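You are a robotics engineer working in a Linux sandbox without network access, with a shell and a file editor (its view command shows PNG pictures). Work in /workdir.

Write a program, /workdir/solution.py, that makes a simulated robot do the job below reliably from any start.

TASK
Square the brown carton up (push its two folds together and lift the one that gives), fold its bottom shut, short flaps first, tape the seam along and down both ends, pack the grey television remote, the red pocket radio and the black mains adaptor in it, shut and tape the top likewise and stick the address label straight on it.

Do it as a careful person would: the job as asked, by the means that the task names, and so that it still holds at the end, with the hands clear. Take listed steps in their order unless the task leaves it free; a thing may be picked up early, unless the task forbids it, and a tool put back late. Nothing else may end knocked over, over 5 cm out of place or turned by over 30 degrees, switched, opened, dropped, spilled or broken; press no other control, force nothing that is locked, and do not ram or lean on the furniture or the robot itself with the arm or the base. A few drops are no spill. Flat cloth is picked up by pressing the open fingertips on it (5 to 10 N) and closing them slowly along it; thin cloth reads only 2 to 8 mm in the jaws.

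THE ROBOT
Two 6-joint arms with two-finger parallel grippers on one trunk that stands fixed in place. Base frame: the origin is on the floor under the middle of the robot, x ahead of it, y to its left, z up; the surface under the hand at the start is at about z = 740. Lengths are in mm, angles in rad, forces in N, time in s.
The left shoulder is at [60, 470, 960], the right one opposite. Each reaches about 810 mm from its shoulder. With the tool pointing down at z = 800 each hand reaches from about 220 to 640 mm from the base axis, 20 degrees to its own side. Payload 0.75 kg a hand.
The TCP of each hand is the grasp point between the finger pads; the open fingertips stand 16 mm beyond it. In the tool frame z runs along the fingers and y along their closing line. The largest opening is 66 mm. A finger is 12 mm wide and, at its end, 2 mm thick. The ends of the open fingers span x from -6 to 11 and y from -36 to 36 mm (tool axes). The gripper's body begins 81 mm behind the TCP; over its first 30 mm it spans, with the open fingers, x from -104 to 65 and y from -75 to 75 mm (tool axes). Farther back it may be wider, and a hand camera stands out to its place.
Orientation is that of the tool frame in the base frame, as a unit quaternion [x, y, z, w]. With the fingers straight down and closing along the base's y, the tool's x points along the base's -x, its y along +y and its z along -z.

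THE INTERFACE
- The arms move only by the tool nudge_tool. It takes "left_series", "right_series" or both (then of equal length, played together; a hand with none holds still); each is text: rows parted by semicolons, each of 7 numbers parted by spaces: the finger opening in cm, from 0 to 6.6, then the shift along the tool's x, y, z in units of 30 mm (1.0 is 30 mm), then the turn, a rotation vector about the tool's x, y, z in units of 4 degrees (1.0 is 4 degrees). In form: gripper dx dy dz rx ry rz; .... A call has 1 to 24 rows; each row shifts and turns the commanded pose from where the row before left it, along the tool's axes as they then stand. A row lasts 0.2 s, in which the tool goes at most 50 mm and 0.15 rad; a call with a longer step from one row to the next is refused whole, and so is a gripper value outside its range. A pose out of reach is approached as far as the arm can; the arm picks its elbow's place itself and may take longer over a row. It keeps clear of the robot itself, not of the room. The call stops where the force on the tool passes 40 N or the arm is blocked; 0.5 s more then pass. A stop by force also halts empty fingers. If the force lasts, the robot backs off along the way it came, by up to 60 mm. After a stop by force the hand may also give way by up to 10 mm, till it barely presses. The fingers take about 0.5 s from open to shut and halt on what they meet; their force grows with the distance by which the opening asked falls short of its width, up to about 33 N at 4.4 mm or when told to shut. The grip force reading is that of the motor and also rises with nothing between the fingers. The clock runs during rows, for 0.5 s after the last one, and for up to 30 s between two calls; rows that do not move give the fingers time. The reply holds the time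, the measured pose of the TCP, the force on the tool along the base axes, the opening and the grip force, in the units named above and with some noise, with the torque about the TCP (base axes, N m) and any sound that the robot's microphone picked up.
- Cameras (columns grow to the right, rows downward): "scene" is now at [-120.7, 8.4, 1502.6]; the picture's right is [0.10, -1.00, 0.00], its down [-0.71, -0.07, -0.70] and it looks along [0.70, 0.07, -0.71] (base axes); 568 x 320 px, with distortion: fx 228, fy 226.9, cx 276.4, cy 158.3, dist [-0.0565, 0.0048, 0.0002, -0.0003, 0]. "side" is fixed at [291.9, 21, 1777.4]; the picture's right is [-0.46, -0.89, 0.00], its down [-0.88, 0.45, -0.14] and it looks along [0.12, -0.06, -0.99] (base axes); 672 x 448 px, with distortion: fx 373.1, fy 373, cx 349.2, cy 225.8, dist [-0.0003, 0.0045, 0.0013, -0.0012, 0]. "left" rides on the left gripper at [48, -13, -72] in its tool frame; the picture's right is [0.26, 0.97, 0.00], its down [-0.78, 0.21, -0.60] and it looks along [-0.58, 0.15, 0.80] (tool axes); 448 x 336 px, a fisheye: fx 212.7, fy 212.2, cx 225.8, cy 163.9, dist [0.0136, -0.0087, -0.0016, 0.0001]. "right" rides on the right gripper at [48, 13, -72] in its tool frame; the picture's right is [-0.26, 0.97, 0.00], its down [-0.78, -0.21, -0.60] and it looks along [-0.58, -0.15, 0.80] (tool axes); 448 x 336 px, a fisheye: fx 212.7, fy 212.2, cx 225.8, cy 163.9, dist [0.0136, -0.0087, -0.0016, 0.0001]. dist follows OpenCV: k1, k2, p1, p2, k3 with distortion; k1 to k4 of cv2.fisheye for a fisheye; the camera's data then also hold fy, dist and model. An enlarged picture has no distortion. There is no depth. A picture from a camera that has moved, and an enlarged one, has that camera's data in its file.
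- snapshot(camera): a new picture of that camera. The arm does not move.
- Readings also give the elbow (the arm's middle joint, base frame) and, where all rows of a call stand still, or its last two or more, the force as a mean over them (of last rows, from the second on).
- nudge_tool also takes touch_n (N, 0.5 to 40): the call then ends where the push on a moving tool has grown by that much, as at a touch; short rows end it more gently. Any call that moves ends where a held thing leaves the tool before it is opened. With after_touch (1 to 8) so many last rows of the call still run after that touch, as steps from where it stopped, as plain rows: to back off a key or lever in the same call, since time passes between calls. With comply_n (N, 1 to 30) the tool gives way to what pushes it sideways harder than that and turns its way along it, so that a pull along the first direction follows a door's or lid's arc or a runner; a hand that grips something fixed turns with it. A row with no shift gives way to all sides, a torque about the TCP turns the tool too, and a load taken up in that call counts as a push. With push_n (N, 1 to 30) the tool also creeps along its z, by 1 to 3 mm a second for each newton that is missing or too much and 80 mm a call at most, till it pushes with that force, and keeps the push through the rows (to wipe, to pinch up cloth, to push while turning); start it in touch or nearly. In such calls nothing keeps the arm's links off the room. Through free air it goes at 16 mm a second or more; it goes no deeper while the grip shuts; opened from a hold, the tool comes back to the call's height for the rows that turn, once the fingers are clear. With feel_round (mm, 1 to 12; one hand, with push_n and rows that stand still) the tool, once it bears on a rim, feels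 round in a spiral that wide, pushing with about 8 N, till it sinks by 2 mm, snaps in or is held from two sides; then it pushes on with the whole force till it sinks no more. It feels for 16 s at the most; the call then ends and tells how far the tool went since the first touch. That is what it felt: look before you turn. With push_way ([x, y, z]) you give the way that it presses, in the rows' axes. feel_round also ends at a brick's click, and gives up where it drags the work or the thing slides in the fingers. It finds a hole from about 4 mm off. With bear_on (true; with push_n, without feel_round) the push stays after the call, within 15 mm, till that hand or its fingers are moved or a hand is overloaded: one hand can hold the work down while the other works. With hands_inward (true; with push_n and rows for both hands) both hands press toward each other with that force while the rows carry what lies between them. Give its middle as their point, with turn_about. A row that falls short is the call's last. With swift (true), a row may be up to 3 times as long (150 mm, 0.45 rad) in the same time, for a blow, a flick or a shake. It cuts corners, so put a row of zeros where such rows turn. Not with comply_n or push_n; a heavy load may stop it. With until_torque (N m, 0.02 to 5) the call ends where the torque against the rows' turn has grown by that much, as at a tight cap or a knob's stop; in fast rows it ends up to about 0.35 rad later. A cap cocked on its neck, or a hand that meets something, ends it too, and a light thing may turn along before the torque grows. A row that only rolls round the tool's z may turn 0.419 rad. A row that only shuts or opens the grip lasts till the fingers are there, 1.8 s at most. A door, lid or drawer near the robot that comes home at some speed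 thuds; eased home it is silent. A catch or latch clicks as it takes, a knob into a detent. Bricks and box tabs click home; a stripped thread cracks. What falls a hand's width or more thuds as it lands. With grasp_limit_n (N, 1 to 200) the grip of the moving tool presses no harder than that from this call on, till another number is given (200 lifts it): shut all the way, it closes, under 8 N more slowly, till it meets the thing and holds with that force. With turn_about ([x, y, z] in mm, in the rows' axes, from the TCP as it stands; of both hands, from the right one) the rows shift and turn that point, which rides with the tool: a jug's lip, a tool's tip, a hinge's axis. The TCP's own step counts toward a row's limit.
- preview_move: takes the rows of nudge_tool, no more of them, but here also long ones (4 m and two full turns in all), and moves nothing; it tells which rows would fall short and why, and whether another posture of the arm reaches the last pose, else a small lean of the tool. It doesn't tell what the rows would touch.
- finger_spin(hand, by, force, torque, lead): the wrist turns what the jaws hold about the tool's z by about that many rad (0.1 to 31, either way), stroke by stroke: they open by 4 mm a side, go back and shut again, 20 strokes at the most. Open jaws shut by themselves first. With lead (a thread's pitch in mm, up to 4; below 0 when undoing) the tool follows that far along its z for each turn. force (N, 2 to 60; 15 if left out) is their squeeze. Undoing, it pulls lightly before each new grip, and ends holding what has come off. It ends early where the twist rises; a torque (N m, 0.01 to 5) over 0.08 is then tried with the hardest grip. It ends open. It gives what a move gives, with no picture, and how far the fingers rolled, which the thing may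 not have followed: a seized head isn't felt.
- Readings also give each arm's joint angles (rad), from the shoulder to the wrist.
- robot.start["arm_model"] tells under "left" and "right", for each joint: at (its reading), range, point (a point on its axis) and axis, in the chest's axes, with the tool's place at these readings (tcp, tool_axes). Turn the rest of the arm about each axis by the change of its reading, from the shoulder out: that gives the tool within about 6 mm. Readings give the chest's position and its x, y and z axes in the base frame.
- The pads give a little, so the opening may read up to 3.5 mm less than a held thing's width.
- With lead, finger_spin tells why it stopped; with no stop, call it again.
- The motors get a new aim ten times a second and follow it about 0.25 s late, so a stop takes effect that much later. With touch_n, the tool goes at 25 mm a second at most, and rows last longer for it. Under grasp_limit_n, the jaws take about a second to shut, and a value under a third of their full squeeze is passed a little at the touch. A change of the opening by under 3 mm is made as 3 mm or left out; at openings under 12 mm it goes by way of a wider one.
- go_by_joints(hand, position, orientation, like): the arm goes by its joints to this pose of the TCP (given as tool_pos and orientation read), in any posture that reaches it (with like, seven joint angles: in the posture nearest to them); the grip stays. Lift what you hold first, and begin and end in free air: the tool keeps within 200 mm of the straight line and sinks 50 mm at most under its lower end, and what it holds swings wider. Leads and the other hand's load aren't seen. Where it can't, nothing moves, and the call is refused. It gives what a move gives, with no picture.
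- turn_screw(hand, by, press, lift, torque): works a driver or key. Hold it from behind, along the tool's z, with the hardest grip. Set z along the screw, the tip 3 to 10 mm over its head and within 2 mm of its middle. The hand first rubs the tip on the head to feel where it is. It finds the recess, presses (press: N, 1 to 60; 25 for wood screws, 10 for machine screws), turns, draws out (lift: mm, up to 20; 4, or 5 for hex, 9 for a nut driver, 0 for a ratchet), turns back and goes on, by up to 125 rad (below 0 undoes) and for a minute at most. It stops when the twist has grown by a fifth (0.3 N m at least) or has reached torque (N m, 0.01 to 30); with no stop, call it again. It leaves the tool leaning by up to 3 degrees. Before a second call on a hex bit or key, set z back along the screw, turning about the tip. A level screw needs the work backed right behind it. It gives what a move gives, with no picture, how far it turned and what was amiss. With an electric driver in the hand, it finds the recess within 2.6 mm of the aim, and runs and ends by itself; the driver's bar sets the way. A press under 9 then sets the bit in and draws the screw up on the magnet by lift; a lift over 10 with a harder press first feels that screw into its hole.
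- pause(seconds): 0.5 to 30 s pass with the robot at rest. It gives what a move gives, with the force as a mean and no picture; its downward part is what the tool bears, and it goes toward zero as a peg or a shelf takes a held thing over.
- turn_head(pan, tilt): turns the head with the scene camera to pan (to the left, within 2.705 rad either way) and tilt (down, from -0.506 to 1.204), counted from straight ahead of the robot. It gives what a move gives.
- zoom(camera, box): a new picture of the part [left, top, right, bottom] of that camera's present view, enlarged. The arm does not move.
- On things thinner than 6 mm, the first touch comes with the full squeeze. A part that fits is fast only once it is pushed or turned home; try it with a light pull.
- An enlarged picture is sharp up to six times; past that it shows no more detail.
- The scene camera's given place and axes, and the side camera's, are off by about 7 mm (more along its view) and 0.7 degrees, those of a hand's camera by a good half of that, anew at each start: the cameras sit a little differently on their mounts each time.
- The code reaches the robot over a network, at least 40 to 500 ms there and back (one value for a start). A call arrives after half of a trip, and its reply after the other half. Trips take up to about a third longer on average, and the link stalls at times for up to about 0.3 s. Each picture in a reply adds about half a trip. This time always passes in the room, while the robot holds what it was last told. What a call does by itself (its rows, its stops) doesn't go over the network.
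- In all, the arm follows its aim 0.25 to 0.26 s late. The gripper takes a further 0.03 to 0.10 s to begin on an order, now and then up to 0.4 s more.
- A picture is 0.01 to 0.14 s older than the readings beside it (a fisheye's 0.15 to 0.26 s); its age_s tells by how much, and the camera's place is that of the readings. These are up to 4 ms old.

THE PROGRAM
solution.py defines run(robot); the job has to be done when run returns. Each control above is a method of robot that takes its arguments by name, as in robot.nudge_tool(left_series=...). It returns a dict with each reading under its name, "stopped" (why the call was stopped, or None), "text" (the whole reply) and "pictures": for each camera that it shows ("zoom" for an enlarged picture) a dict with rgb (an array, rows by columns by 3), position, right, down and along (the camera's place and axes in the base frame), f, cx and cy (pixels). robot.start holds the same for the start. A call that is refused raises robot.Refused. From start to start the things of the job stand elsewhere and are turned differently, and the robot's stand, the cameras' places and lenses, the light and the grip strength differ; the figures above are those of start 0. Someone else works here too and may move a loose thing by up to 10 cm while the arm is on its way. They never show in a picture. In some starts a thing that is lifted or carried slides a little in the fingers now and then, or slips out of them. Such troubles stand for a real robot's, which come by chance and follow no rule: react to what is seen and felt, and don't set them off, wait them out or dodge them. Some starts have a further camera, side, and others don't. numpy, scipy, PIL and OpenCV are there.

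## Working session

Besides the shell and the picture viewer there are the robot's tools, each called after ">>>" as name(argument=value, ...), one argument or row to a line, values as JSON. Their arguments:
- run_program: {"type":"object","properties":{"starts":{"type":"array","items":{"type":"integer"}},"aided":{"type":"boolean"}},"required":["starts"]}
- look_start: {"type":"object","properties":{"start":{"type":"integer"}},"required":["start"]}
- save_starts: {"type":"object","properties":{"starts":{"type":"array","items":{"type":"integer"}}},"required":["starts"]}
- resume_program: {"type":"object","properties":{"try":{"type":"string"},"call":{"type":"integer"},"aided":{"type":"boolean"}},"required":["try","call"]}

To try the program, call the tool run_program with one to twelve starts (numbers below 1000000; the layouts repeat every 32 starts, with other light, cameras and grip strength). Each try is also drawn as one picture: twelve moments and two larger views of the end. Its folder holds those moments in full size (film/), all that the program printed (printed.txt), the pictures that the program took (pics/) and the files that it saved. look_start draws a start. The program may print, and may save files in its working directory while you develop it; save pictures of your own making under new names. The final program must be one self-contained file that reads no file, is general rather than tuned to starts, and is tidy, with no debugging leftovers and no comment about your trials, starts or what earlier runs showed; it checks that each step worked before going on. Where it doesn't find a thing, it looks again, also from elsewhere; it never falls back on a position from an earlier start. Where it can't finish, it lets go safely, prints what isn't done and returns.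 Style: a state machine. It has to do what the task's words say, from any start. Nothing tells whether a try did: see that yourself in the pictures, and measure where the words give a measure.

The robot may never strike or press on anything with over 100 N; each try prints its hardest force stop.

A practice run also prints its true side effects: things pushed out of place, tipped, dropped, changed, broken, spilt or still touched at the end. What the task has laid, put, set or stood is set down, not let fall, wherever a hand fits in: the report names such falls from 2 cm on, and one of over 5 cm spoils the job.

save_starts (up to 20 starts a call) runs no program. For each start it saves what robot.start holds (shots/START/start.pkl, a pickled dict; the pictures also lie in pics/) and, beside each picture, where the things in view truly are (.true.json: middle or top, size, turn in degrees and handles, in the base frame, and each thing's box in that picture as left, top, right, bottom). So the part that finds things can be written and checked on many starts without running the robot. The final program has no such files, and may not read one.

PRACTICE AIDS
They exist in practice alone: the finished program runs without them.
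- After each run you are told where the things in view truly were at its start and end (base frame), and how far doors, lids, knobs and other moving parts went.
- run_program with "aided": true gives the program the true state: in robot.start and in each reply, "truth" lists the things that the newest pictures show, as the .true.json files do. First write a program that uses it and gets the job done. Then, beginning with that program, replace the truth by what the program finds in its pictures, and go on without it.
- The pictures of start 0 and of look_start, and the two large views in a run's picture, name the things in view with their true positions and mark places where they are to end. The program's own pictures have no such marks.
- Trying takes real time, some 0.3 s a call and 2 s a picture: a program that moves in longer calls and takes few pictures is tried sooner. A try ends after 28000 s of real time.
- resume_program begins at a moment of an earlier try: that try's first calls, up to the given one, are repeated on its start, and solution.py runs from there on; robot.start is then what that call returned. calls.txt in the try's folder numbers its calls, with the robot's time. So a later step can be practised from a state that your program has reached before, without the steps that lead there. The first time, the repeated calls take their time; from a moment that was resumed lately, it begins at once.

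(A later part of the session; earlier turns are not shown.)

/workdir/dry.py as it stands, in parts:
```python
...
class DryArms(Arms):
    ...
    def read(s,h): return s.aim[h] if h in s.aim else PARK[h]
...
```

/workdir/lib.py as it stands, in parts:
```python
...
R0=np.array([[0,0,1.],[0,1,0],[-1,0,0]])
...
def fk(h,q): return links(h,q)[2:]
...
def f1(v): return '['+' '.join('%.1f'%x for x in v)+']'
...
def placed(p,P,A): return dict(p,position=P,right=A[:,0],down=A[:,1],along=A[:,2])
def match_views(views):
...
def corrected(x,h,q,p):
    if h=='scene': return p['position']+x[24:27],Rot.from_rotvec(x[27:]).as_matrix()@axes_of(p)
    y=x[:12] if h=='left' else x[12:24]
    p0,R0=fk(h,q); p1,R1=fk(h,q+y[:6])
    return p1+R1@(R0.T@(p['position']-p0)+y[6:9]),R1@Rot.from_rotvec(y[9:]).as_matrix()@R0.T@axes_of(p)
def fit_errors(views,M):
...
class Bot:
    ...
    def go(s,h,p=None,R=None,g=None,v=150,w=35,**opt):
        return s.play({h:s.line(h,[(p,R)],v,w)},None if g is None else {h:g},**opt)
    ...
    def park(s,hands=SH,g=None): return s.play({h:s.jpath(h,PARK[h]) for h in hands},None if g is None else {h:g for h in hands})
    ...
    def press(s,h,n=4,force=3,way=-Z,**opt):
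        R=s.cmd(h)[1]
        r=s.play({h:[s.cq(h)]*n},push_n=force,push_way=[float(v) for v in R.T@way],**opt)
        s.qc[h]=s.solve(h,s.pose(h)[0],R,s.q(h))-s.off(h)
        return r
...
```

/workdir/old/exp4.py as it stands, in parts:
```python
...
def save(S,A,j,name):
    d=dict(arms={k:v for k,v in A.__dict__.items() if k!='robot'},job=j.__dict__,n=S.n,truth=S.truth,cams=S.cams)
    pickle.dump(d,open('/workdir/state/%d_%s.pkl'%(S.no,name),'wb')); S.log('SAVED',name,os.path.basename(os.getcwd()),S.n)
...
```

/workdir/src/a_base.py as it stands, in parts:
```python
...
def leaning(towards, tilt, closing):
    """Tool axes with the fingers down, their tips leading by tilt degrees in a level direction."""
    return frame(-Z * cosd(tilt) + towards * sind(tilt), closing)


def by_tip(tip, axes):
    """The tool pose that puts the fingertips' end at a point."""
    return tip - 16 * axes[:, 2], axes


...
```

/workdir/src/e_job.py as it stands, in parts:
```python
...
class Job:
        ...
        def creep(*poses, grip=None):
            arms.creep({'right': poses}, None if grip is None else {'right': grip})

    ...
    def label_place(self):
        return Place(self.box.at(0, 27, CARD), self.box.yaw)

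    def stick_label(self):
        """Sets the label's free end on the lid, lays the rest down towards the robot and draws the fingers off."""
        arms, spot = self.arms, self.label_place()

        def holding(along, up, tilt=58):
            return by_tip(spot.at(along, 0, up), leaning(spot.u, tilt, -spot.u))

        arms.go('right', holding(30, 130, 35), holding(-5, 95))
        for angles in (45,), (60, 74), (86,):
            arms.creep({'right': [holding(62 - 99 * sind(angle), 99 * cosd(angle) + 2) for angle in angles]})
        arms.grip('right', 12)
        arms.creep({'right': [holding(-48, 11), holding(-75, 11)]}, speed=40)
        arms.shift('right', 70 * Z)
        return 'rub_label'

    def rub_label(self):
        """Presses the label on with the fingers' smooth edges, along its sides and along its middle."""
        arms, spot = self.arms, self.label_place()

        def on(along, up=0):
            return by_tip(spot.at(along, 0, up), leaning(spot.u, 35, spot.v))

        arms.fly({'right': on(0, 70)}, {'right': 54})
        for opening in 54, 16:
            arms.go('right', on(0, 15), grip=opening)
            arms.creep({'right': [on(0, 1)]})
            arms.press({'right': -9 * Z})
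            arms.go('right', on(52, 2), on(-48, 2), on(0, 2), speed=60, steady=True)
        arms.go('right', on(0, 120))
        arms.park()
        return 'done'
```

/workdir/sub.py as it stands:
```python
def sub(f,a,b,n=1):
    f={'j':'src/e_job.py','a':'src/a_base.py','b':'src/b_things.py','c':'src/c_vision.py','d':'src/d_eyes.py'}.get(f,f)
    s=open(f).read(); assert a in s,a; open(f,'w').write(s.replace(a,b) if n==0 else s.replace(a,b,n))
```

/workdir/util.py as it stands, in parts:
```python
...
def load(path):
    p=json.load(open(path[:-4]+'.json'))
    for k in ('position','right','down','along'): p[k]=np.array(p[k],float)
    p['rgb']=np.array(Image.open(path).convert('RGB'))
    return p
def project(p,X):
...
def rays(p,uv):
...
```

View /workdir/m.png

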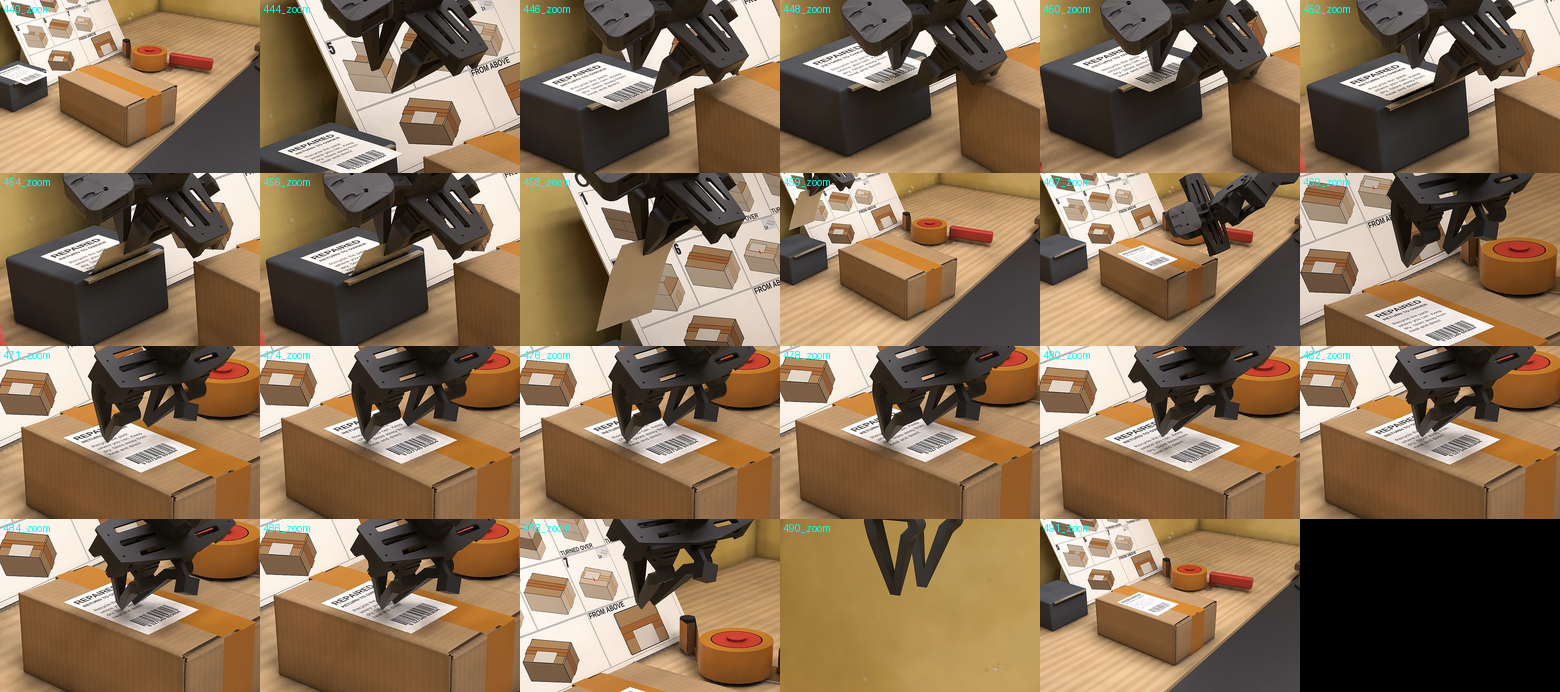

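```bash
cd /workdir && python3 - <<'E'
s=open('src/e_job.py').read()
i=s.index("    def rub_label(self):")
s=s[:i]+'''    def press_label(self):
        """Presses the label on, spot by spot, along its sides and along its middle."""
        arms, spot = self.arms, self.label_place()

        def on(along, up):
            return by_tip(spot.at(along, 0, up), leaning(spot.u, 0, spot.v))

        arms.fly({'right': on(0, 70)}, {'right': 56})
        for opening in 56, 18:
            arms.go('right', on(0, 15), grip=opening)
            arms.creep({'right': [on(0, -3)]})
            arms.press({'right': -9 * Z})
            along = 0
            for following in 16, 32, 48, -16, -32, -48:
                arms.go('right', on(along, 18), on(following, 18), on(following, -3), on(following, -3), steady=True)
                along = following
            arms.go('right', on(along, 20))
        arms.go('right', on(0, 120))
        arms.park()
        return 'done'
'''
s=s.replace("return 'rub_label'","return 'press_label'")
open('src/e_job.py','w').write(s)
E
sed -i "s/rub_label/press_label/" dry.py; python3 dry.py 13; cat lib.py | head -150; cat util.py
```

```text
import numpy as np
from scipy.spatial.transform import Rotation as Rot
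from util import *
D=np.pi/180
X,Y,Z=np.eye(3)
def unit(v): v=np.asarray(v,float); return v/np.linalg.norm(v)
def rot(axis,deg): return Rot.from_rotvec(unit(axis)*deg*D).as_matrix()
def frame(z,y):
    z=unit(z); y=np.asarray(y,float); y=unit(y-z*(y@z)); return np.stack([np.cross(y,z),y,z],1)
R0=np.array([[0,0,1.],[0,1,0],[-1,0,0]])
UP,FORE,TOOL,BEND=305.9,300.,200.,0.1974
LIM=np.array([[-3.05,3.05],[-1.81,1.22],[0.035,3.10],[-3.05,3.05],[-1.83,2.19],[-3.05,3.05]])
SH={'left':np.array([60.,470,960]),'right':np.array([60.,-470,960])}
SG={'left':np.array([-1,1,1,-1,1,-1.]),'right':np.ones(6)}
def rx(a): c,s=np.cos(a),np.sin(a); return np.array([[1,0,0],[0,c,-s],[0,s,c]])
def ry(a): c,s=np.cos(a),np.sin(a); return np.array([[c,0,s],[0,1,0],[-s,0,c]])
def rz(a): c,s=np.cos(a),np.sin(a); return np.array([[c,-s,0],[s,c,0],[0,0,1]])
def links(h,q):
    q=q*SG[h]; A=rz(q[0]); e=SH[h]+A@ry(q[1]+BEND)@Z*UP
    B=A@ry(q[1]+q[2]-np.pi/2); w=e+B@X*FORE
    R=B@rx(q[3])@ry(q[4])@rx(q[5])@R0
    return e,w,w+R[:,2]*TOOL,R
def fk(h,q): return links(h,q)[2:]
def ik_all(h,p,R):
    w=p-R[:,2]*TOOL-SH[h]; r=np.hypot(w[0],w[1]); d=np.linalg.norm(w)
    if d>UP+FORE-1 or d<40: return []
    q0=np.arctan2(w[1],w[0])
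    a=np.arctan2(r,w[2])-np.arccos((UP**2+d*d-FORE**2)/(2*UP*d))
    q1=a-BEND; q2=np.pi-np.arccos((UP**2+FORE**2-d*d)/(2*UP*FORE))+BEND
    M=(rz(q0)@ry(q1+q2-np.pi/2)).T@R@R0.T
    out=[]
    for s in (1,-1):
        q4=s*np.arccos(np.clip(M[0,0],-1,1))
        q3=np.arctan2(s*M[1,0],-s*M[2,0]); q5=np.arctan2(s*M[0,1],s*M[0,2])
        q=np.array([q0,q1,q2,q3,q4,q5])*SG[h]
        if np.all(q>LIM[:,0]) and np.all(q<LIM[:,1]): out.append(q)
    return out
def ik(h,p,R,seed=None):
    s=ik_all(h,np.asarray(p,float),R)
    if not s: return None
    if seed is None: return min(s,key=lambda q:abs(q[3]))
    return min(s,key=lambda q:np.abs(q-seed).sum())
def f1(v): return '['+' '.join('%.1f'%x for x in v)+']'
def f2(v): return '['+' '.join('%.2f'%x for x in v)+']'
def f0(v): return '['+' '.join('%.0f'%x for x in v)+']'
def watchdog(limit):
    import threading, os, time
    def kill():
        time.sleep(limit); print('WATCHDOG',flush=True); os._exit(3)
    threading.Thread(target=kill,daemon=True).start()

CAL={'left':[[0.75,0.69,0.86,0.07,1.81,-0.43],[0.82,0.71,0.84,-0.33,1.86,-0.97],[0.12,-0.15,2.07,0.88,1.42,-0.94],[0.16,-0.06,2.2,0.81,0.98,-1.67],[0.48,-0.3,2.12,-0.25,0.37,-2.18],[1.39,-0.41,2.36,-1.02,1.37,-0.13],[1.2,0.07,1.9,-0.4,1.04,0.42]],
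 'right':[[1.29,0.09,2.05,-0.71,1.47,0.67],[0.82,0.65,1.23,-0.66,1.76,-0.77],[-0.07,0.18,1.79,0.27,1.25,-1.79],[-0.36,-0.63,2.7,0.74,0.8,-1.98],[0.89,-1.07,2.67,-0.88,1.11,-1.15],[-0.28,-0.41,2.06,0.37,1.68,-0.62],[0.71,-0.39,2.55,0.93,0.39,-0.2]]}
PARK={'left':np.array([0.25,-0.3,1.85,0,1.55,0.25]),'right':np.array([-0.25,-0.3,1.85,0,1.55,-0.25])}
def axes_of(p): return np.stack([p['right'],p['down'],p['along']],1)
def placed(p,P,A): return dict(p,position=P,right=A[:,0],down=A[:,1],along=A[:,2])
def match_views(views):
    sift=cv2.SIFT_create(1200,contrastThreshold=0.02); F=[]
    for h,q,p in views:
        g=cv2.cvtColor(p['rgb'],cv2.COLOR_RGB2GRAY)
        k,des=sift.detectAndCompute(g,None)
        uv=np.array([a.pt for a in k])-0.25
        F.append((uv,np.sqrt(des/des.sum(1,keepdims=True)),rays(p,uv)))
    M=[]
    for i,(ua,da,ra) in enumerate(F):
        for j,(ub,db,rb) in enumerate(F[:i]):
            pa,pb=views[i][2],views[j][2]; t=pb['position']-pa['position']
            if np.linalg.norm(t)<20: continue
            S=da@db.T; o=np.argpartition(-S,1,1)[:,:2]; r=np.arange(len(S))
            d=np.sqrt(2-2*S[r[:,None],o].clip(max=1)); v=o[:,0]
            ok=(d[:,0]<.75*d[:,1])&(S.argmax(0)[v]==r)
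            if views[i][0]==views[j][0]: ok&=np.linalg.norm(ua-ub[v],axis=1)>4
            a,b=ra[ok],rb[v[ok]]; c=(a*b).sum(1); den=1-c*c+1e-9
            sa=(a@t-c*(b@t))/den; sb=(c*(a@t)-b@t)/den
            gap=np.linalg.norm(sa[:,None]*a-sb[:,None]*b-t,axis=1); near=np.minimum(sa,sb)
            ok=(near>120)&(np.maximum(sa,sb)<1500)&(gap<15+.14*near)
            M.append(np.c_[np.full(ok.sum(),i),np.full(ok.sum(),j),a[ok]@axes_of(pa),b[ok]@axes_of(pb)])
    return np.vstack(M)
SIG=np.r_[[1.2*D,.5*D,.7*D,3*D,3*D,3*D],[4]*3,[.5*D]*3]; SIG=np.r_[SIG,SIG,[7]*3,[.7*D]*3]
def corrected(x,h,q,p):
    if h=='scene': return p['position']+x[24:27],Rot.from_rotvec(x[27:]).as_matrix()@axes_of(p)
    y=x[:12] if h=='left' else x[12:24]
    p0,R0=fk(h,q); p1,R1=fk(h,q+y[:6])
    return p1+R1@(R0.T@(p['position']-p0)+y[6:9]),R1@Rot.from_rotvec(y[9:]).as_matrix()@R0.T@axes_of(p)
def fit_errors(views,M):
    from scipy.optimize import least_squares
    i,j=M[:,0].astype(int),M[:,1].astype(int)
    def miss(x):
        P,A=map(np.array,zip(*[corrected(x*SIG,*v) for v in views]))
        a=np.einsum('nij,nj->ni',A[i],M[:,2:5]); b=np.einsum('nij,nj->ni',A[j],M[:,5:8]); t=P[j]-P[i]
        return (np.cross(a,b)*t).sum(1)/np.sqrt((np.cross(t,a)**2).sum(1)+(np.cross(t,b)**2).sum(1))*212
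    x=np.zeros(30)
    for sc in (10,4,1.5,.6):
        for rep in range(3):
            r=miss(x); w=1/(1+(r/sc)**2)/sc**2*.25
            J=np.stack([(miss(x+e*1e-3)-r)/1e-3 for e in np.eye(30)],1)
            H=J.T@(J*w[:,None])+np.eye(30)
            x=x-np.linalg.solve(H,J.T@(w*r)+x)
    r=miss(x)
    return x*SIG,abs(r)<1,np.sqrt(np.diag(np.linalg.inv(H)))*SIG
class Bot:
    def __init__(s,robot,limit=900):
        import os,re
        watchdog(limit); s.robot=robot; s.r=robot.start; s.out=open('log.txt','w'); s.n=0
        s.start=int(re.search(r'start(\d+)',os.getcwd()).group(1))
        if 'left_tool_pos' not in s.r: s.r=robot.pause(seconds=0.5)
        f='/workdir/cal/%d.npy'%s.start
        s.x=np.load(f) if os.path.exists(f) else np.zeros(30); s.have=os.path.exists(f)
        s.qc={h:s.qread(h) for h in SH}
        s.grip={h:(66. if s.r[h+'_width']>64 else 0. if s.r[h+'_grip_force']>5 else s.r[h+'_width']) for h in SH}
        s.truth={}; s.take(s.r); s.cams={}
    def off(s,h): return s.x[:6] if h=='left' else s.x[12:18]
    def log(s,*a): print(*a,file=s.out,flush=True)
    def take(s,r):
        if 'left_tool_pos' in r: s.r=r
        for t in r.get('truth') or []: s.truth[t['name'].replace('brown carton ','')]=dict(t,t=s.r['time_s'])
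        return r
    def call(s,name,**k):
        s.n+=1; return s.take(getattr(s.robot,name)(**k))
    def qread(s,h): return np.delete(np.array(s.r[h+'_joint angles'],float),2)
    def q(s,h): return s.qread(h)+s.off(h)
    def pose(s,h): return fk(h,s.q(h))
    def cq(s,h): return s.qc[h]+s.off(h)
    def cmd(s,h): return fk(h,s.cq(h))
    def anchor(s,h): s.qc[h]=s.qread(h)
    def force(s,h): return np.array(s.r.get(h+'_mean force',s.r[h+'_ft_force']),float)
    def rep(s,tag='',hands=SH):
        t='#%d %s'%(s.n,tag)
        for h in hands:
            p,R=s.pose(h); c,C=s.cmd(h)
            t+=' | %s p%s e%s r%s F%s w%.1f/%.0f'%(h[0].upper(),f0(p),f0(p-c),f0(Rot.from_matrix(R@C.T).as_rotvec()/D),f0(s.force(h)),s.r[h+'_width'],s.r[h+'_grip_force'])
        if s.r['stopped']: t+=' STOP '+str(s.r['stopped'])[:110]
        s.log(t)
    def extra(s):
        e=[l for l in s.r['text'].split('\n') if not l.startswith(('left','right','chest','head','time_s','stopped','stops so far'))]
        if e: s.log('     #%d '%s.n+' / '.join(e)[:300])
    def carton(s,tag=''):
        T=s.truth; t='   '+tag
        if 'brown carton' in T and T['brown carton']['t']==s.r['time_s']: c=T['brown carton']; t+=' C%s yaw %s tilt %s'%(f0(c['centre']),c['yaw'],c['tilt'])
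        if 'inside' in T: t+=' in%s'%f0(T['inside']['top'])
        for n in sorted(T):
            if 'now' in T[n] and T[n]['t']==s.r['time_s']: t+=' %s=%g'%(''.join(w[0] for w in n.split()),T[n]['now']+0)
        s.log(t)
    def play(s,paths,grips=None,**opt):
        """paths: hand -> list of true joint vectors, one per row."""
        n=max(len(v) for v in paths.values()); steps=[]
        Q={h:[s.qc[h]]+[P[min(i,len(P)-1)]-s.off(h) for i in range(n)] for h,P in paths.items()}
        for i in range(n):
            k=1
            for h in Q:
import json, numpy as np, cv2
from PIL import Image, ImageDraw
def load(path):
    p=json.load(open(path[:-4]+'.json'))
    for k in ('position','right','down','along'): p[k]=np.array(p[k],float)
    p['rgb']=np.array(Image.open(path).convert('RGB'))
    return p
def project(p,X):
    X=np.atleast_2d(np.asarray(X,float))-p['position']
    c=np.stack([X@p['right'],X@p['down'],X@p['along']],-1)
    fy=p.get('fy',p['f']); d=p.get('dist')
    if p.get('model')=='fisheye':
        r=np.hypot(c[:,0],c[:,1])+1e-9; t=np.arctan2(r,c[:,2])
        td=t*(1+d[0]*t**2+d[1]*t**4+d[2]*t**6+d[3]*t**8)
        x,y=c[:,0]/r*td,c[:,1]/r*td
    else:
        x,y=c[:,0]/c[:,2],c[:,1]/c[:,2]
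        if d is not None:
            r2=x*x+y*y; k=1+d[0]*r2+d[1]*r2**2+d[4]*r2**3
            x,y=x*k+2*d[2]*x*y+d[3]*(r2+2*x*x), y*k+d[2]*(r2+2*y*y)+2*d[3]*x*y
    return np.stack([p['f']*x+p['cx'],fy*y+p['cy']],-1)
def rays(p,uv):
    uv=np.atleast_2d(np.asarray(uv,float))
    fy=p.get('fy',p['f']); d=p.get('dist')
    x,y=(uv[:,0]-p['cx'])/p['f'],(uv[:,1]-p['cy'])/fy
    if p.get('model')=='fisheye':
        td=np.hypot(x,y)+1e-9; t=td.copy()
        for _ in range(8): t=td/(1+d[0]*t**2+d[1]*t**4+d[2]*t**6+d[3]*t**8)
        c=np.stack([x/td*np.sin(t),y/td*np.sin(t),np.cos(t)],-1)
    else:
        if d is not None:
            x0,y0=x.copy(),y.copy()
            for _ in range(12):
                r2=x*x+y*y; k=1+d[0]*r2+d[1]*r2**2+d[4]*r2**3
                x,y=(x0-2*d[2]*x*y-d[3]*(r2+2*x*x))/k,(y0-d[2]*(r2+2*y*y)-2*d[3]*x*y)/k
        c=np.stack([x,y,np.ones_like(x)],-1)
    w=c@np.stack([p['right'],p['down'],p['along']])
    return w/np.linalg.norm(w,axis=1,keepdims=True)
def onplane(p,uv,z):
    r=rays(p,uv); return p['position']+r*((z-p['position'][2])/r[:,2])[:,None]
def ortho(p,x0,x1,y0,y1,z,s=1.0,grid=None):
    xs=np.arange(x1,x0,-1/s); ys=np.arange(y1,y0,-1/s)
    Y,X=np.meshgrid(ys,xs)
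    uv=project(p,np.stack([X.ravel(),Y.ravel(),np.full(X.size,z)],-1)).reshape(*X.shape,2).astype(np.float32)
    im=cv2.remap(p['rgb'],uv[...,0],uv[...,1],cv2.INTER_CUBIC)
    if grid:
        I=Image.fromarray(im); D=ImageDraw.Draw(I,'RGBA')
        for x in np.arange(np.ceil(x0/grid)*grid,x1,grid):
            D.line([(0,(x1-x)*s),(I.width,(x1-x)*s)],fill=(0,255,255,70)); D.text((0,(x1-x)*s),str(int(x)),fill=(0,255,255))
        for y in np.arange(np.ceil(y0/grid)*grid,y1,grid):
            D.line([((y1-y)*s,0),((y1-y)*s,I.height)],fill=(0,255,255,70)); D.text(((y1-y)*s,0),str(int(y)),fill=(0,255,255))
        im=np.array(I)
    return im
def tri(obs):
    A=np.zeros((3,3)); b=np.zeros(3)
    for p,uv in obs:
        r=rays(p,uv)[0]; M=np.eye(3)-np.outer(r,r); A+=M; b+=M@p['position']
    return np.linalg.solve(A,b)
```

```bash
cd /workdir && sed -n '150,260p' lib.py | grep -n -A28 "def calibrate" ; ls; ls runs | head -70 | tr '\n' ' '; ls -la cal
```

```text
71:    def calibrate(s):
72-        s.head()
73-        if s.have: s.park(); s.snap(); return
74-        s.x[:]=0; views=[]
75-        for k in range(7):
76-            s.play({h:(lambda P:P+P[-1:]*2)(s.jpath(h,np.array(CAL[h][k]))) for h in SH})
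77-            for h in SH: views.append((h,s.qread(h),s.snap(h)))
78-        s.park(); s.snap()
79-        for P,size in (((640,-260,830),520),((500,20,760),520),((450,-300,760),700)): views.append(('scene',None,s.zoomat('scene',P,size,raw=True)))
80-        M=match_views(views); s.x,good,sd=fit_errors(views,M)
81-        import pickle; pickle.dump(views,open('views.pkl','wb'))
82-        np.save('/workdir/cal/%d.npy'%s.start,s.x); s.snap()
83-        u=np.r_[[1/D]*6,1,1,1,[1/D]*3]; u=np.r_[u,u,u[6:]]
84-        s.log('cal',len(M),good.sum(),np.bincount(M[good,:2].astype(int).ravel()))
85-        for a in (0,12,24): s.log(f1((s.x*u)[a:a+12]),'+-',f1((sd*u)[a:a+12]))
__pycache__
cal
dev.py
dry.py
lag
last.sh
lay.py
layouts.pkl
lg.sh
lib.py
m.png
m2.png
mont.py
old
pics
plot.py
runs
shots
solution.py
src
start0
state
sub.py
summary.txt
t.py
tidy.sh
util.py
003_start1 004_start0 005_start13 006_start13 007_start0 007_start1 007_start13 008_start1 008_start13 009_start22 009_start29 010_start13 010_start22 010_start26 010_start29 010_start4 011_start0 011_start19 011_start7 012_start0 012_start13 012_start29 013_start0 013_start13 013_start22 014_start0 014_start13 014_start22 015_start13 015_start22 016_start13 017_start13 018_start13 019_start13 020_start13 021_start13 022_start13 023_start13 024_start13 025_start13 026_start13 027_start13 028_start0 028_start13 028_start22 029_start13 029_start22 029_start29 030_start13 031_start13 032_start13 033_start13 034_start13 035_start13 036_start13 037_start13 038_start13 039_start13 040_start13 041_start13 042_start13 043_start13 044_start13 045_start13 046_start13 047_start13 048_start13 049_start13 050_start13 051_start13 total 44
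drwxr-xr-x  2 agent agent 4096 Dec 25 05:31 .
drwxr-xr-x 12 agent agent 4096 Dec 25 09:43 ..
-rw-r--r--  1 agent agent  368 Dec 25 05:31 0.npy
-rw-r--r--  1 agent agent  368 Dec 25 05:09 1.npy
-rw-r--r--  1 agent agent  368 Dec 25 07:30 13.npy
-rw-r--r--  1 agent agent  368 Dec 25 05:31 19.npy
-rw-r--r--  1 agent agent  368 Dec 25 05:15 22.npy
-rw-r--r--  1 agent agent  368 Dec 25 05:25 26.npy
-rw-r--r--  1 agent agent  368 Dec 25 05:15 29.npy
-rw-r--r--  1 agent agent  368 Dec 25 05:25 4.npy
-rw-r--r--  1 agent agent  368 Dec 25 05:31 7.npy
```

```bash
cd /workdir && find runs -name views.pkl; df -h . | tail -1; nproc; python3 - <<'E'
import glob,pickle,numpy as np
from PIL import Image
ims=[]
for n in range(0,32,2):
    ims.append(Image.open('shots/%d/pics/000_scene.png'%n).convert('RGB'))
print(set(i.size for i in ims))
W,H=400,226
M=Image.new('RGB',(W*4,H*4))
for k,i in enumerate(ims): M.paste(i.resize((W,H)),(k%4*W,k//4*H))
M.save('m.png')
E
```

```text
runs/011_start19/views.pkl
runs/008_start13/views.pkl
runs/011_start7/views.pkl
runs/010_start4/views.pkl
runs/009_start29/views.pkl
runs/008_start1/views.pkl
runs/010_start26/views.pkl
runs/011_start0/views.pkl
runs/009_start22/views.pkl
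/dev/vda        252G  2.5G   79G   3% /
2
{(568, 320)}
```

View /workdir/m.png

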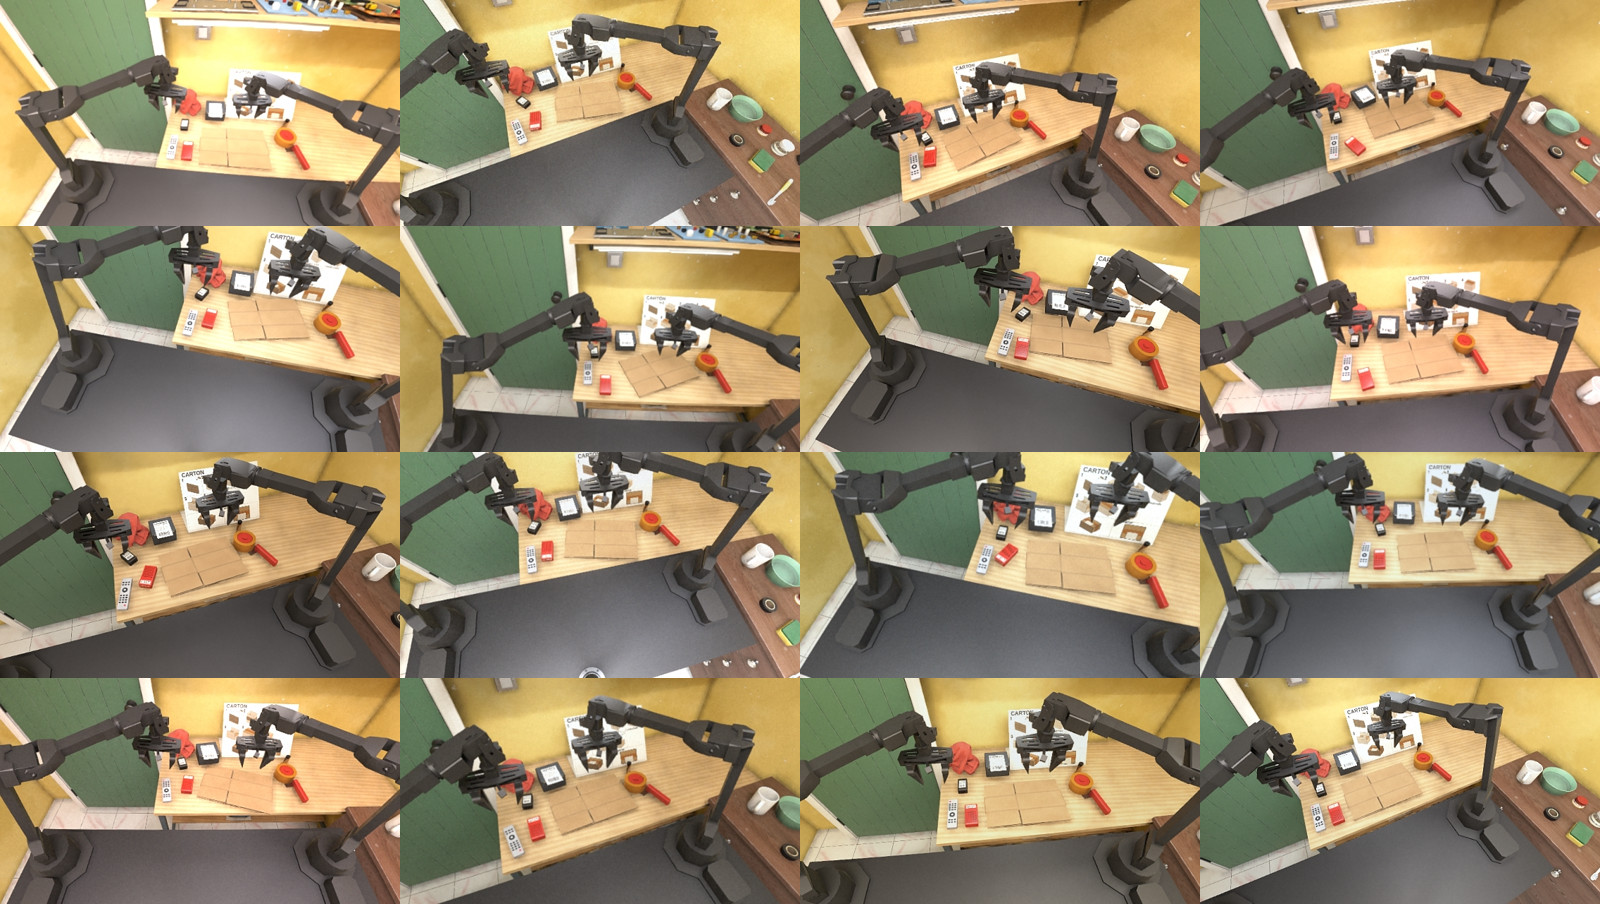

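```bash
cd /workdir && cat > t.py <<'E'
import pickle,numpy as np,sys
from lib import *
from PIL import Image
V=pickle.load(open('runs/008_start13/views.pkl','rb'))
M=Image.new('RGB',(320*5,240*4))
for k,(h,q,p) in enumerate(V):
    im=Image.fromarray(p['rgb']); 
    if k>=14: print(im.size,p['f'],p['position'],[a for a in p if a!='rgb'])
    M.paste(im.resize((320,int(320*im.height/im.width))),(k%5*320,k//5*240))
M.save('m.png')
E
python3 t.py
```

```text
(568, 319) 1101.6 [-126.   -20.8 1497.8] ['position', 'right', 'down', 'along', 'f', 'cx', 'cy', 'age_s']
(568, 319) 1004.7 [-126.   -20.8 1497.8] ['position', 'right', 'down', 'along', 'f', 'cx', 'cy', 'age_s']
(568, 319) 765.9 [-126.   -20.8 1497.8] ['position', 'right', 'down', 'along', 'f', 'cx', 'cy', 'age_s']
```

View /workdir/m.png

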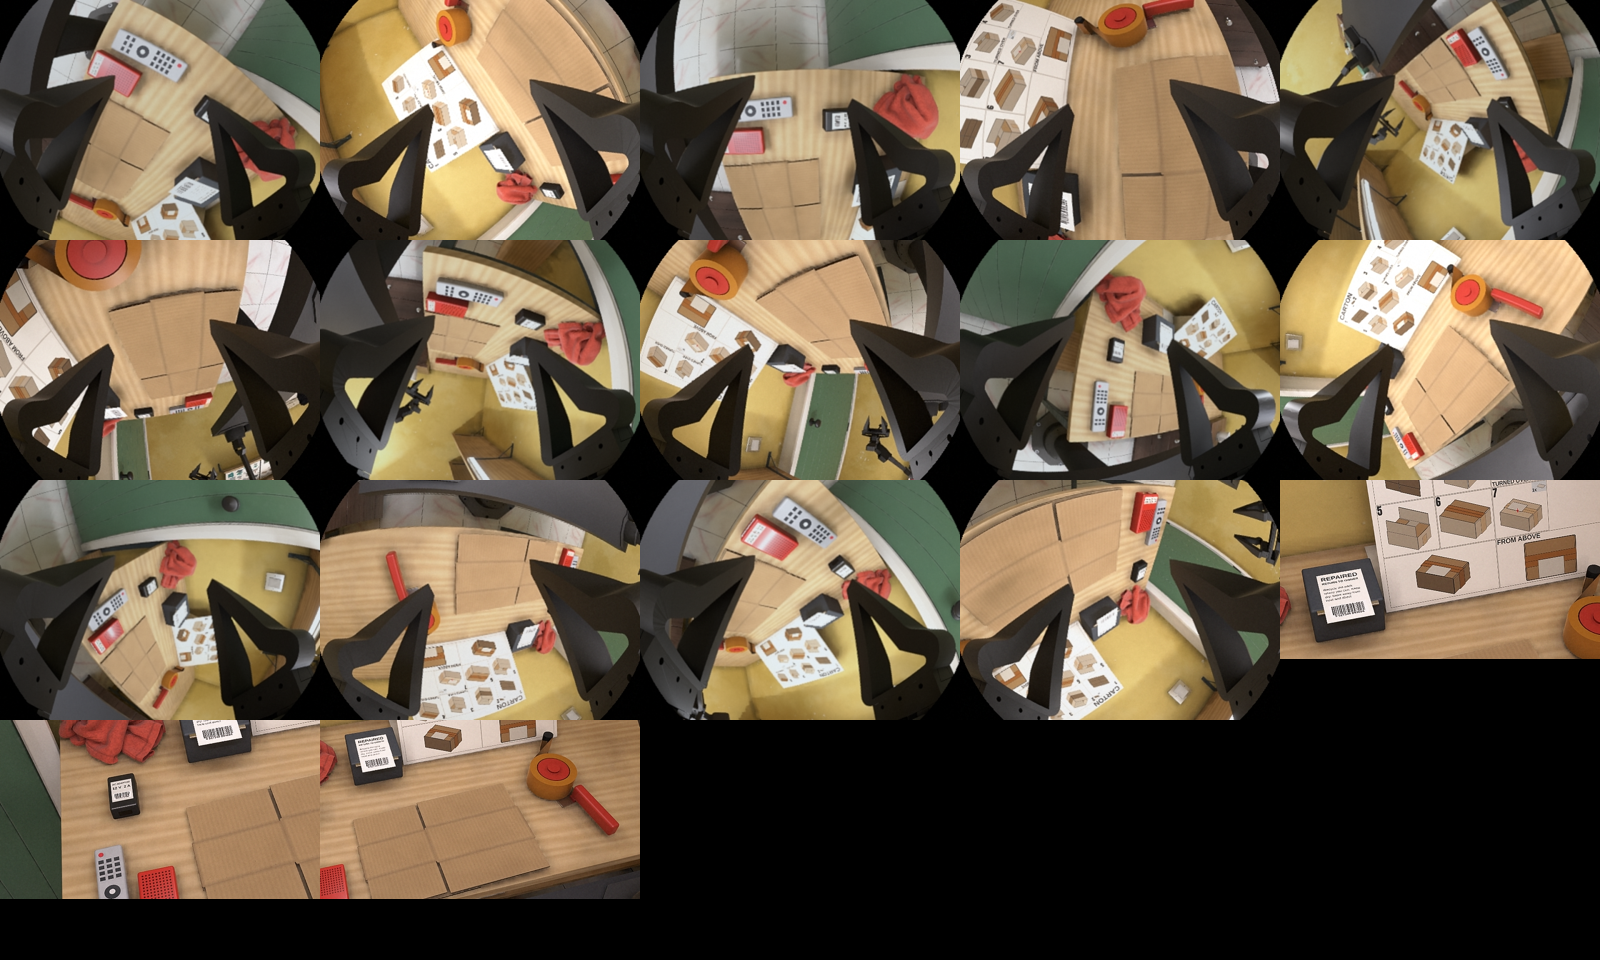

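```bash
cd /workdir && cat > t.py <<'E'
import pickle,numpy as np,sys,glob,re,cv2
from lib import *
from PIL import Image
def orth(p,z,x0=200,x1=620,y0=-420,y1=160):
    Yg,Xg=np.meshgrid(np.arange(y1,y0,-1.),np.arange(x1,x0,-1.))
    uv=project(p,np.stack([Xg.ravel(),Yg.ravel(),np.full(Xg.size,z)],-1)).reshape(*Xg.shape,2).astype(np.float32)
    return cv2.remap(p['rgb'],uv[...,0],uv[...,1],cv2.INTER_CUBIC)
for f in sorted(glob.glob('runs/*/views.pkl')):
    n=int(re.search(r'start(\d+)',f).group(1)); V=pickle.load(open(f,'rb'))
    M=match_views(V); x,good,sd=fit_errors(V,M)
    k=np.array([{'left':0,'right':1,'scene':2}[v[0]] for v in V]); a=np.sort(k[M[good,:2].astype(int)],1)
    cnt={'%s%s'%('LRS'[i],'LRS'[j]):int(((a[:,0]==i)&(a[:,1]==j)).sum()) for i in range(3) for j in range(i,3)}
    P=[placed(v[2],*corrected(x,*v)) for v in V]
    O=[cv2.GaussianBlur(cv2.cvtColor(orth(p,749),cv2.COLOR_RGB2GRAY).astype(np.float32),(0,0),1.5) for p in P]
    L=pickle.load(open('layouts.pkl','rb'))[n]; c=np.array(L['inside']['top']); y=L['inside']['yaw']+90
    mid=c+[0,0,0]; u=np.array([np.cos(y*D),np.sin(y*D),0]); v=np.array([-u[1],u[0],0])
    pt=c+40*u-42*v+50*u   # slot end
    r,cc=int(620-pt[0]),int(160-pt[1]); T=O[16][r-35:r+35,cc-25:cc+25]; out=[]
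    for i in range(14):
        S=cv2.matchTemplate(O[i][r-55:r+55,cc-45:cc+45],T,cv2.TM_CCOEFF_NORMED); _,m,_,(dx,dy)=cv2.minMaxLoc(S)
        if m>.75: out.append('%s(%d,%d)'%(V[i][0][0],20-dy,20-dx))
    print(n,cnt,'q0',f1([x[0]/D,x[12]/D]),f1(sd[[0,12]]/D),' '.join(out))
    if n==13: Image.fromarray(np.vstack([np.hstack([orth(P[i],749) for i in r]) for r in ((16,1,3),(7,2,8))])).save('m.png')
E
time python3 t.py
```

```text
1 {'LL': 553, 'LR': 79, 'LS': 56, 'RR': 336, 'RS': 145, 'SS': 0} q0 [0.8 -1.0] [0.1 0.2] l(0,-4) r(3,3) l(-1,-4) r(-2,2) r(-3,7) r(2,9) l(0,-5) r(-1,5) l(1,-5) r(-2,5) l(3,-6)
13 {'LL': 670, 'LR': 150, 'LS': 66, 'RR': 528, 'RS': 183, 'SS': 0} q0 [1.8 -0.0] [0.1 0.1] l(-1,-3) l(-1,-3) r(-3,2) l(1,-7) r(-3,9) r(2,9) l(0,-4) r(2,6) l(2,-5) r(0,4) l(3,-5) r(-14,1)
22 {'LL': 581, 'LR': 139, 'LS': 76, 'RR': 608, 'RS': 179, 'SS': 0} q0 [1.0 -0.5] [0.1 0.2] l(-1,-1) r(1,1) l(-1,0) r(-2,0) l(0,-5) r(-1,5) r(3,6) l(0,-4) r(1,3) l(-1,-3) r(0,3) l(1,-3)
29 {'LL': 691, 'LR': 136, 'LS': 47, 'RR': 431, 'RS': 160, 'SS': 0} q0 [-0.1 1.2] [0.1 0.2] l(-2,-2) r(1,2) l(-3,-2) r(-3,1) l(-2,-6) r(-3,6) r(1,6) l(-1,-4) r(1,4) l(-2,-3) r(-1,4) l(1,-3)
26 {'LL': 622, 'LR': 133, 'LS': 47, 'RR': 711, 'RS': 188, 'SS': 0} q0 [0.3 -0.8] [0.1 0.2] l(0,-1) r(0,3) l(-1,-1) r(0,2) l(1,-5) r(-2,2) r(-1,4) r(0,2) l(1,-3) r(-1,2) l(0,-3)
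4 {'LL': 661, 'LR': 202, 'LS': 51, 'RR': 652, 'RS': 116, 'SS': 0} q0 [-1.0 -0.8] [0.1 0.2] l(-2,-3) r(-2,2) l(0,-3) r(-1,2) l(2,-4) r(-3,5) r(1,6) l(0,-2) r(-2,4) l(1,-3) r(1,4) l(0,-4)
0 {'LL': 661, 'LR': 248, 'LS': 108, 'RR': 660, 'RS': 301, 'SS': 0} q0 [0.7 1.5] [0.1 0.1] l(-2,-1) l(-2,-1) r(-3,1) l(-2,-7) r(0,0) l(-2,-6) r(-1,1) l(-1,-5) r(-1,1) l(-2,-3) l(15,-3) r(0,1)
19 {'LL': 577, 'LR': 117, 'LS': 75, 'RR': 416, 'RS': 229, 'SS': 0} q0 [-0.2 0.6] [0.1 0.2] l(-3,-3) r(3,2) l(-2,-4) r(-2,1) l(-3,-6) r(-2,8) l(-1,-9) r(0,8) l(-2,-5) r(1,5) l(-1,-5) r(-1,5) l(-1,-4) r(0,3)
7 {'LL': 703, 'LR': 110, 'LS': 66, 'RR': 418, 'RS': 135, 'SS': 0} q0 [-0.1 -1.4] [0.1 0.1] l(-2,-3) r(0,3) l(-2,-3) r(-2,2) l(0,-4) r(-1,4) l(1,-1) r(-1,5) l(0,-3) r(-1,4) l(2,-3) r(2,3)
real	0m18.152s
user	0m31.180s
sys	0m1.032s
```

View /workdir/m.png

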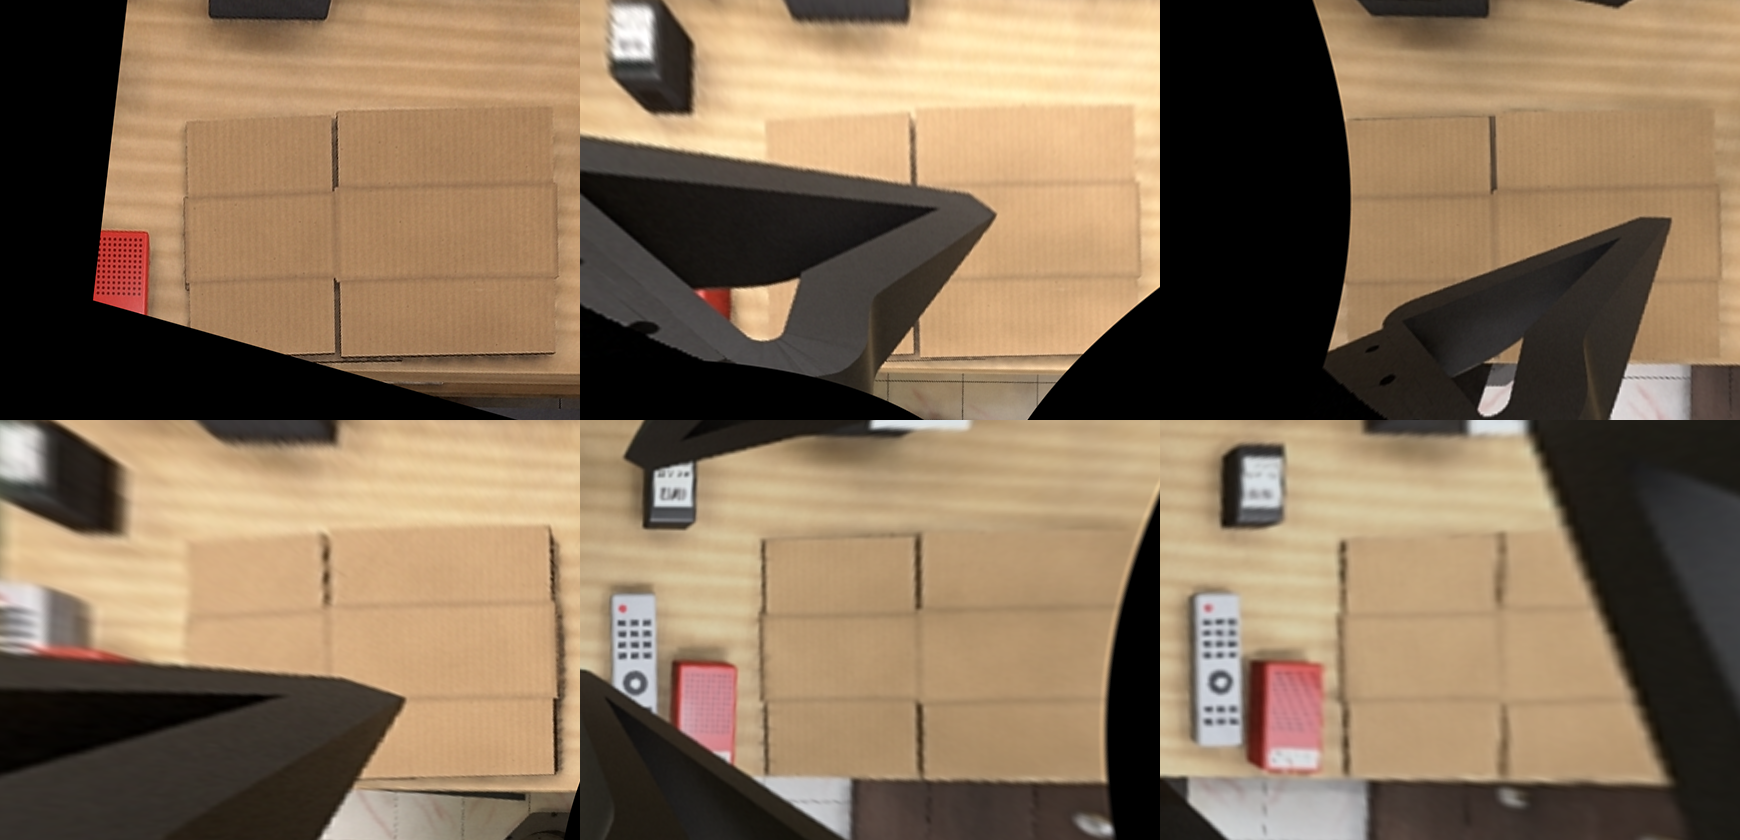

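```bash
cd /workdir && cat > t.py <<'E'
import pickle,numpy as np,sys,glob,re,cv2
from lib import *
from PIL import Image
R={}; ims=[]
for f in sorted(glob.glob('runs/*/views.pkl')):
    n=int(re.search(r'start(\d+)',f).group(1)); V=pickle.load(open(f,'rb'))
    M=match_views(V); x,good,sd=fit_errors(V,M)
    P=[placed(v[2],*corrected(x,*v)) for v in V]
    for k,h in enumerate(('left','right')):
        g=np.sort([v[2]['rgb'].max(2) for v in V[k:14:2]],0)[-2]
        g=cv2.resize(g,None,fx=4,fy=4,interpolation=cv2.INTER_CUBIC)
        q=V[k][1]; p0,R0=fk(h,q); p1,R1=fk(h,q+x[12*k:12*k+6]); row=[]
        for s in (1,-1):
            T=np.array([2.5,s*34,16.]); uv=project(V[k][2],p0+R0@T)[0]
            u0,v0=int(uv[0]*4),int(uv[1]*4); w=g[v0-100:v0+100,u0-100:u0+100]
            m=(w<(np.percentile(w,15)+np.percentile(w,80))/2).astype(np.uint8); _,lab=cv2.connectedComponents(m)
            b=np.bincount(lab[m>0]).argmax(); yy,xx=np.nonzero(lab==b)
            sc=-yy-s*.5*xx; top=np.argsort(sc)[-20:]; tip=(np.array([xx[top].mean()+u0-100,yy[top].mean()+v0-100])+.5)/4-.5
            if n in(13,0): w=cv2.cvtColor(w,cv2.COLOR_GRAY2RGB); cv2.circle(w,(int(xx[top].mean()),int(yy[top].mean())),3,(255,0,0)); cv2.circle(w,(100,100),3,(0,255,0)); ims.append(w)
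            for pic,p,Rr in ((V[k][2],p0,R0),(P[k],p1,R1)):
                o=Rr.T@(pic['position']-p); d=Rr.T@rays(pic,tip)[0]; row.append((o+d*(16-o[2])/d[2])[:2])
        R.setdefault(h,[]).append(np.ravel(row))
for h in R:
    a=np.array(R[h]); print(h); print(np.round(a,1)); print(np.round(a.mean(0),1),np.round(a.std(0),1))
Image.fromarray(np.hstack(ims)).save('m.png')
E
time python3 t.py
```

```text
left
[[  5.6  35.1   8.1  33.9   6.1 -33.    8.4 -33.2]
 [  9.6  34.8   7.8  34.9   9.5 -32.1   8.1 -32.4]
 [  2.5  33.5   6.5  33.9   2.5 -31.7   6.3 -32. ]
 [  9.3  29.9   7.4  34.1  10.5 -38.8   8.4 -33.8]
 [  5.2  31.2   7.7  32.4   5.  -33.9   7.9 -34.3]
 [  7.9  38.7   7.7  34.3   8.4 -32.4   8.4 -32.1]
 [  7.1  34.4   7.8  31.7   7.4 -30.1   8.3 -35.2]
 [  9.3  30.5   8.7  31.9   9.2 -34.4   8.8 -34.5]
 [ 10.4  33.2   9.5  33.   10.  -36.5   9.4 -34.5]]
[  7.4  33.5   7.9  33.3   7.6 -33.7   8.2 -33.5] [2.4 2.6 0.8 1.1 2.5 2.5 0.8 1.1]
right
[[  5.3  29.8   8.6  33.1   4.6 -36.    8.  -33.8]
 [  6.4  33.7   8.8  34.3   6.2 -38.    8.5 -34. ]
 [  6.5  35.1   8.4  32.9   6.3 -29.7   8.1 -33.5]
 [  9.2  38.3   9.9  33.5   9.1 -31.6   9.7 -34.9]
 [ 10.3  34.1   7.9  34.5  10.1 -32.5   7.7 -34. ]
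 [ 11.8  33.5   7.8  34.   11.7 -32.7   7.6 -32.3]
 [ 11.4  33.3   8.9  35.3  11.3 -31.7   8.5 -34.4]
 [ 12.9  36.9   8.3  33.8  12.9 -33.6   8.3 -33.7]
 [  6.5  30.7   7.3  35.    6.  -36.2   6.6 -32.8]]
[  8.9  33.9   8.4  34.1   8.7 -33.6   8.1 -33.7] [2.6 2.5 0.7 0.8 2.8 2.5 0.8 0.7]
real	0m13.712s
user	0m24.192s
sys	0m0.584s
```

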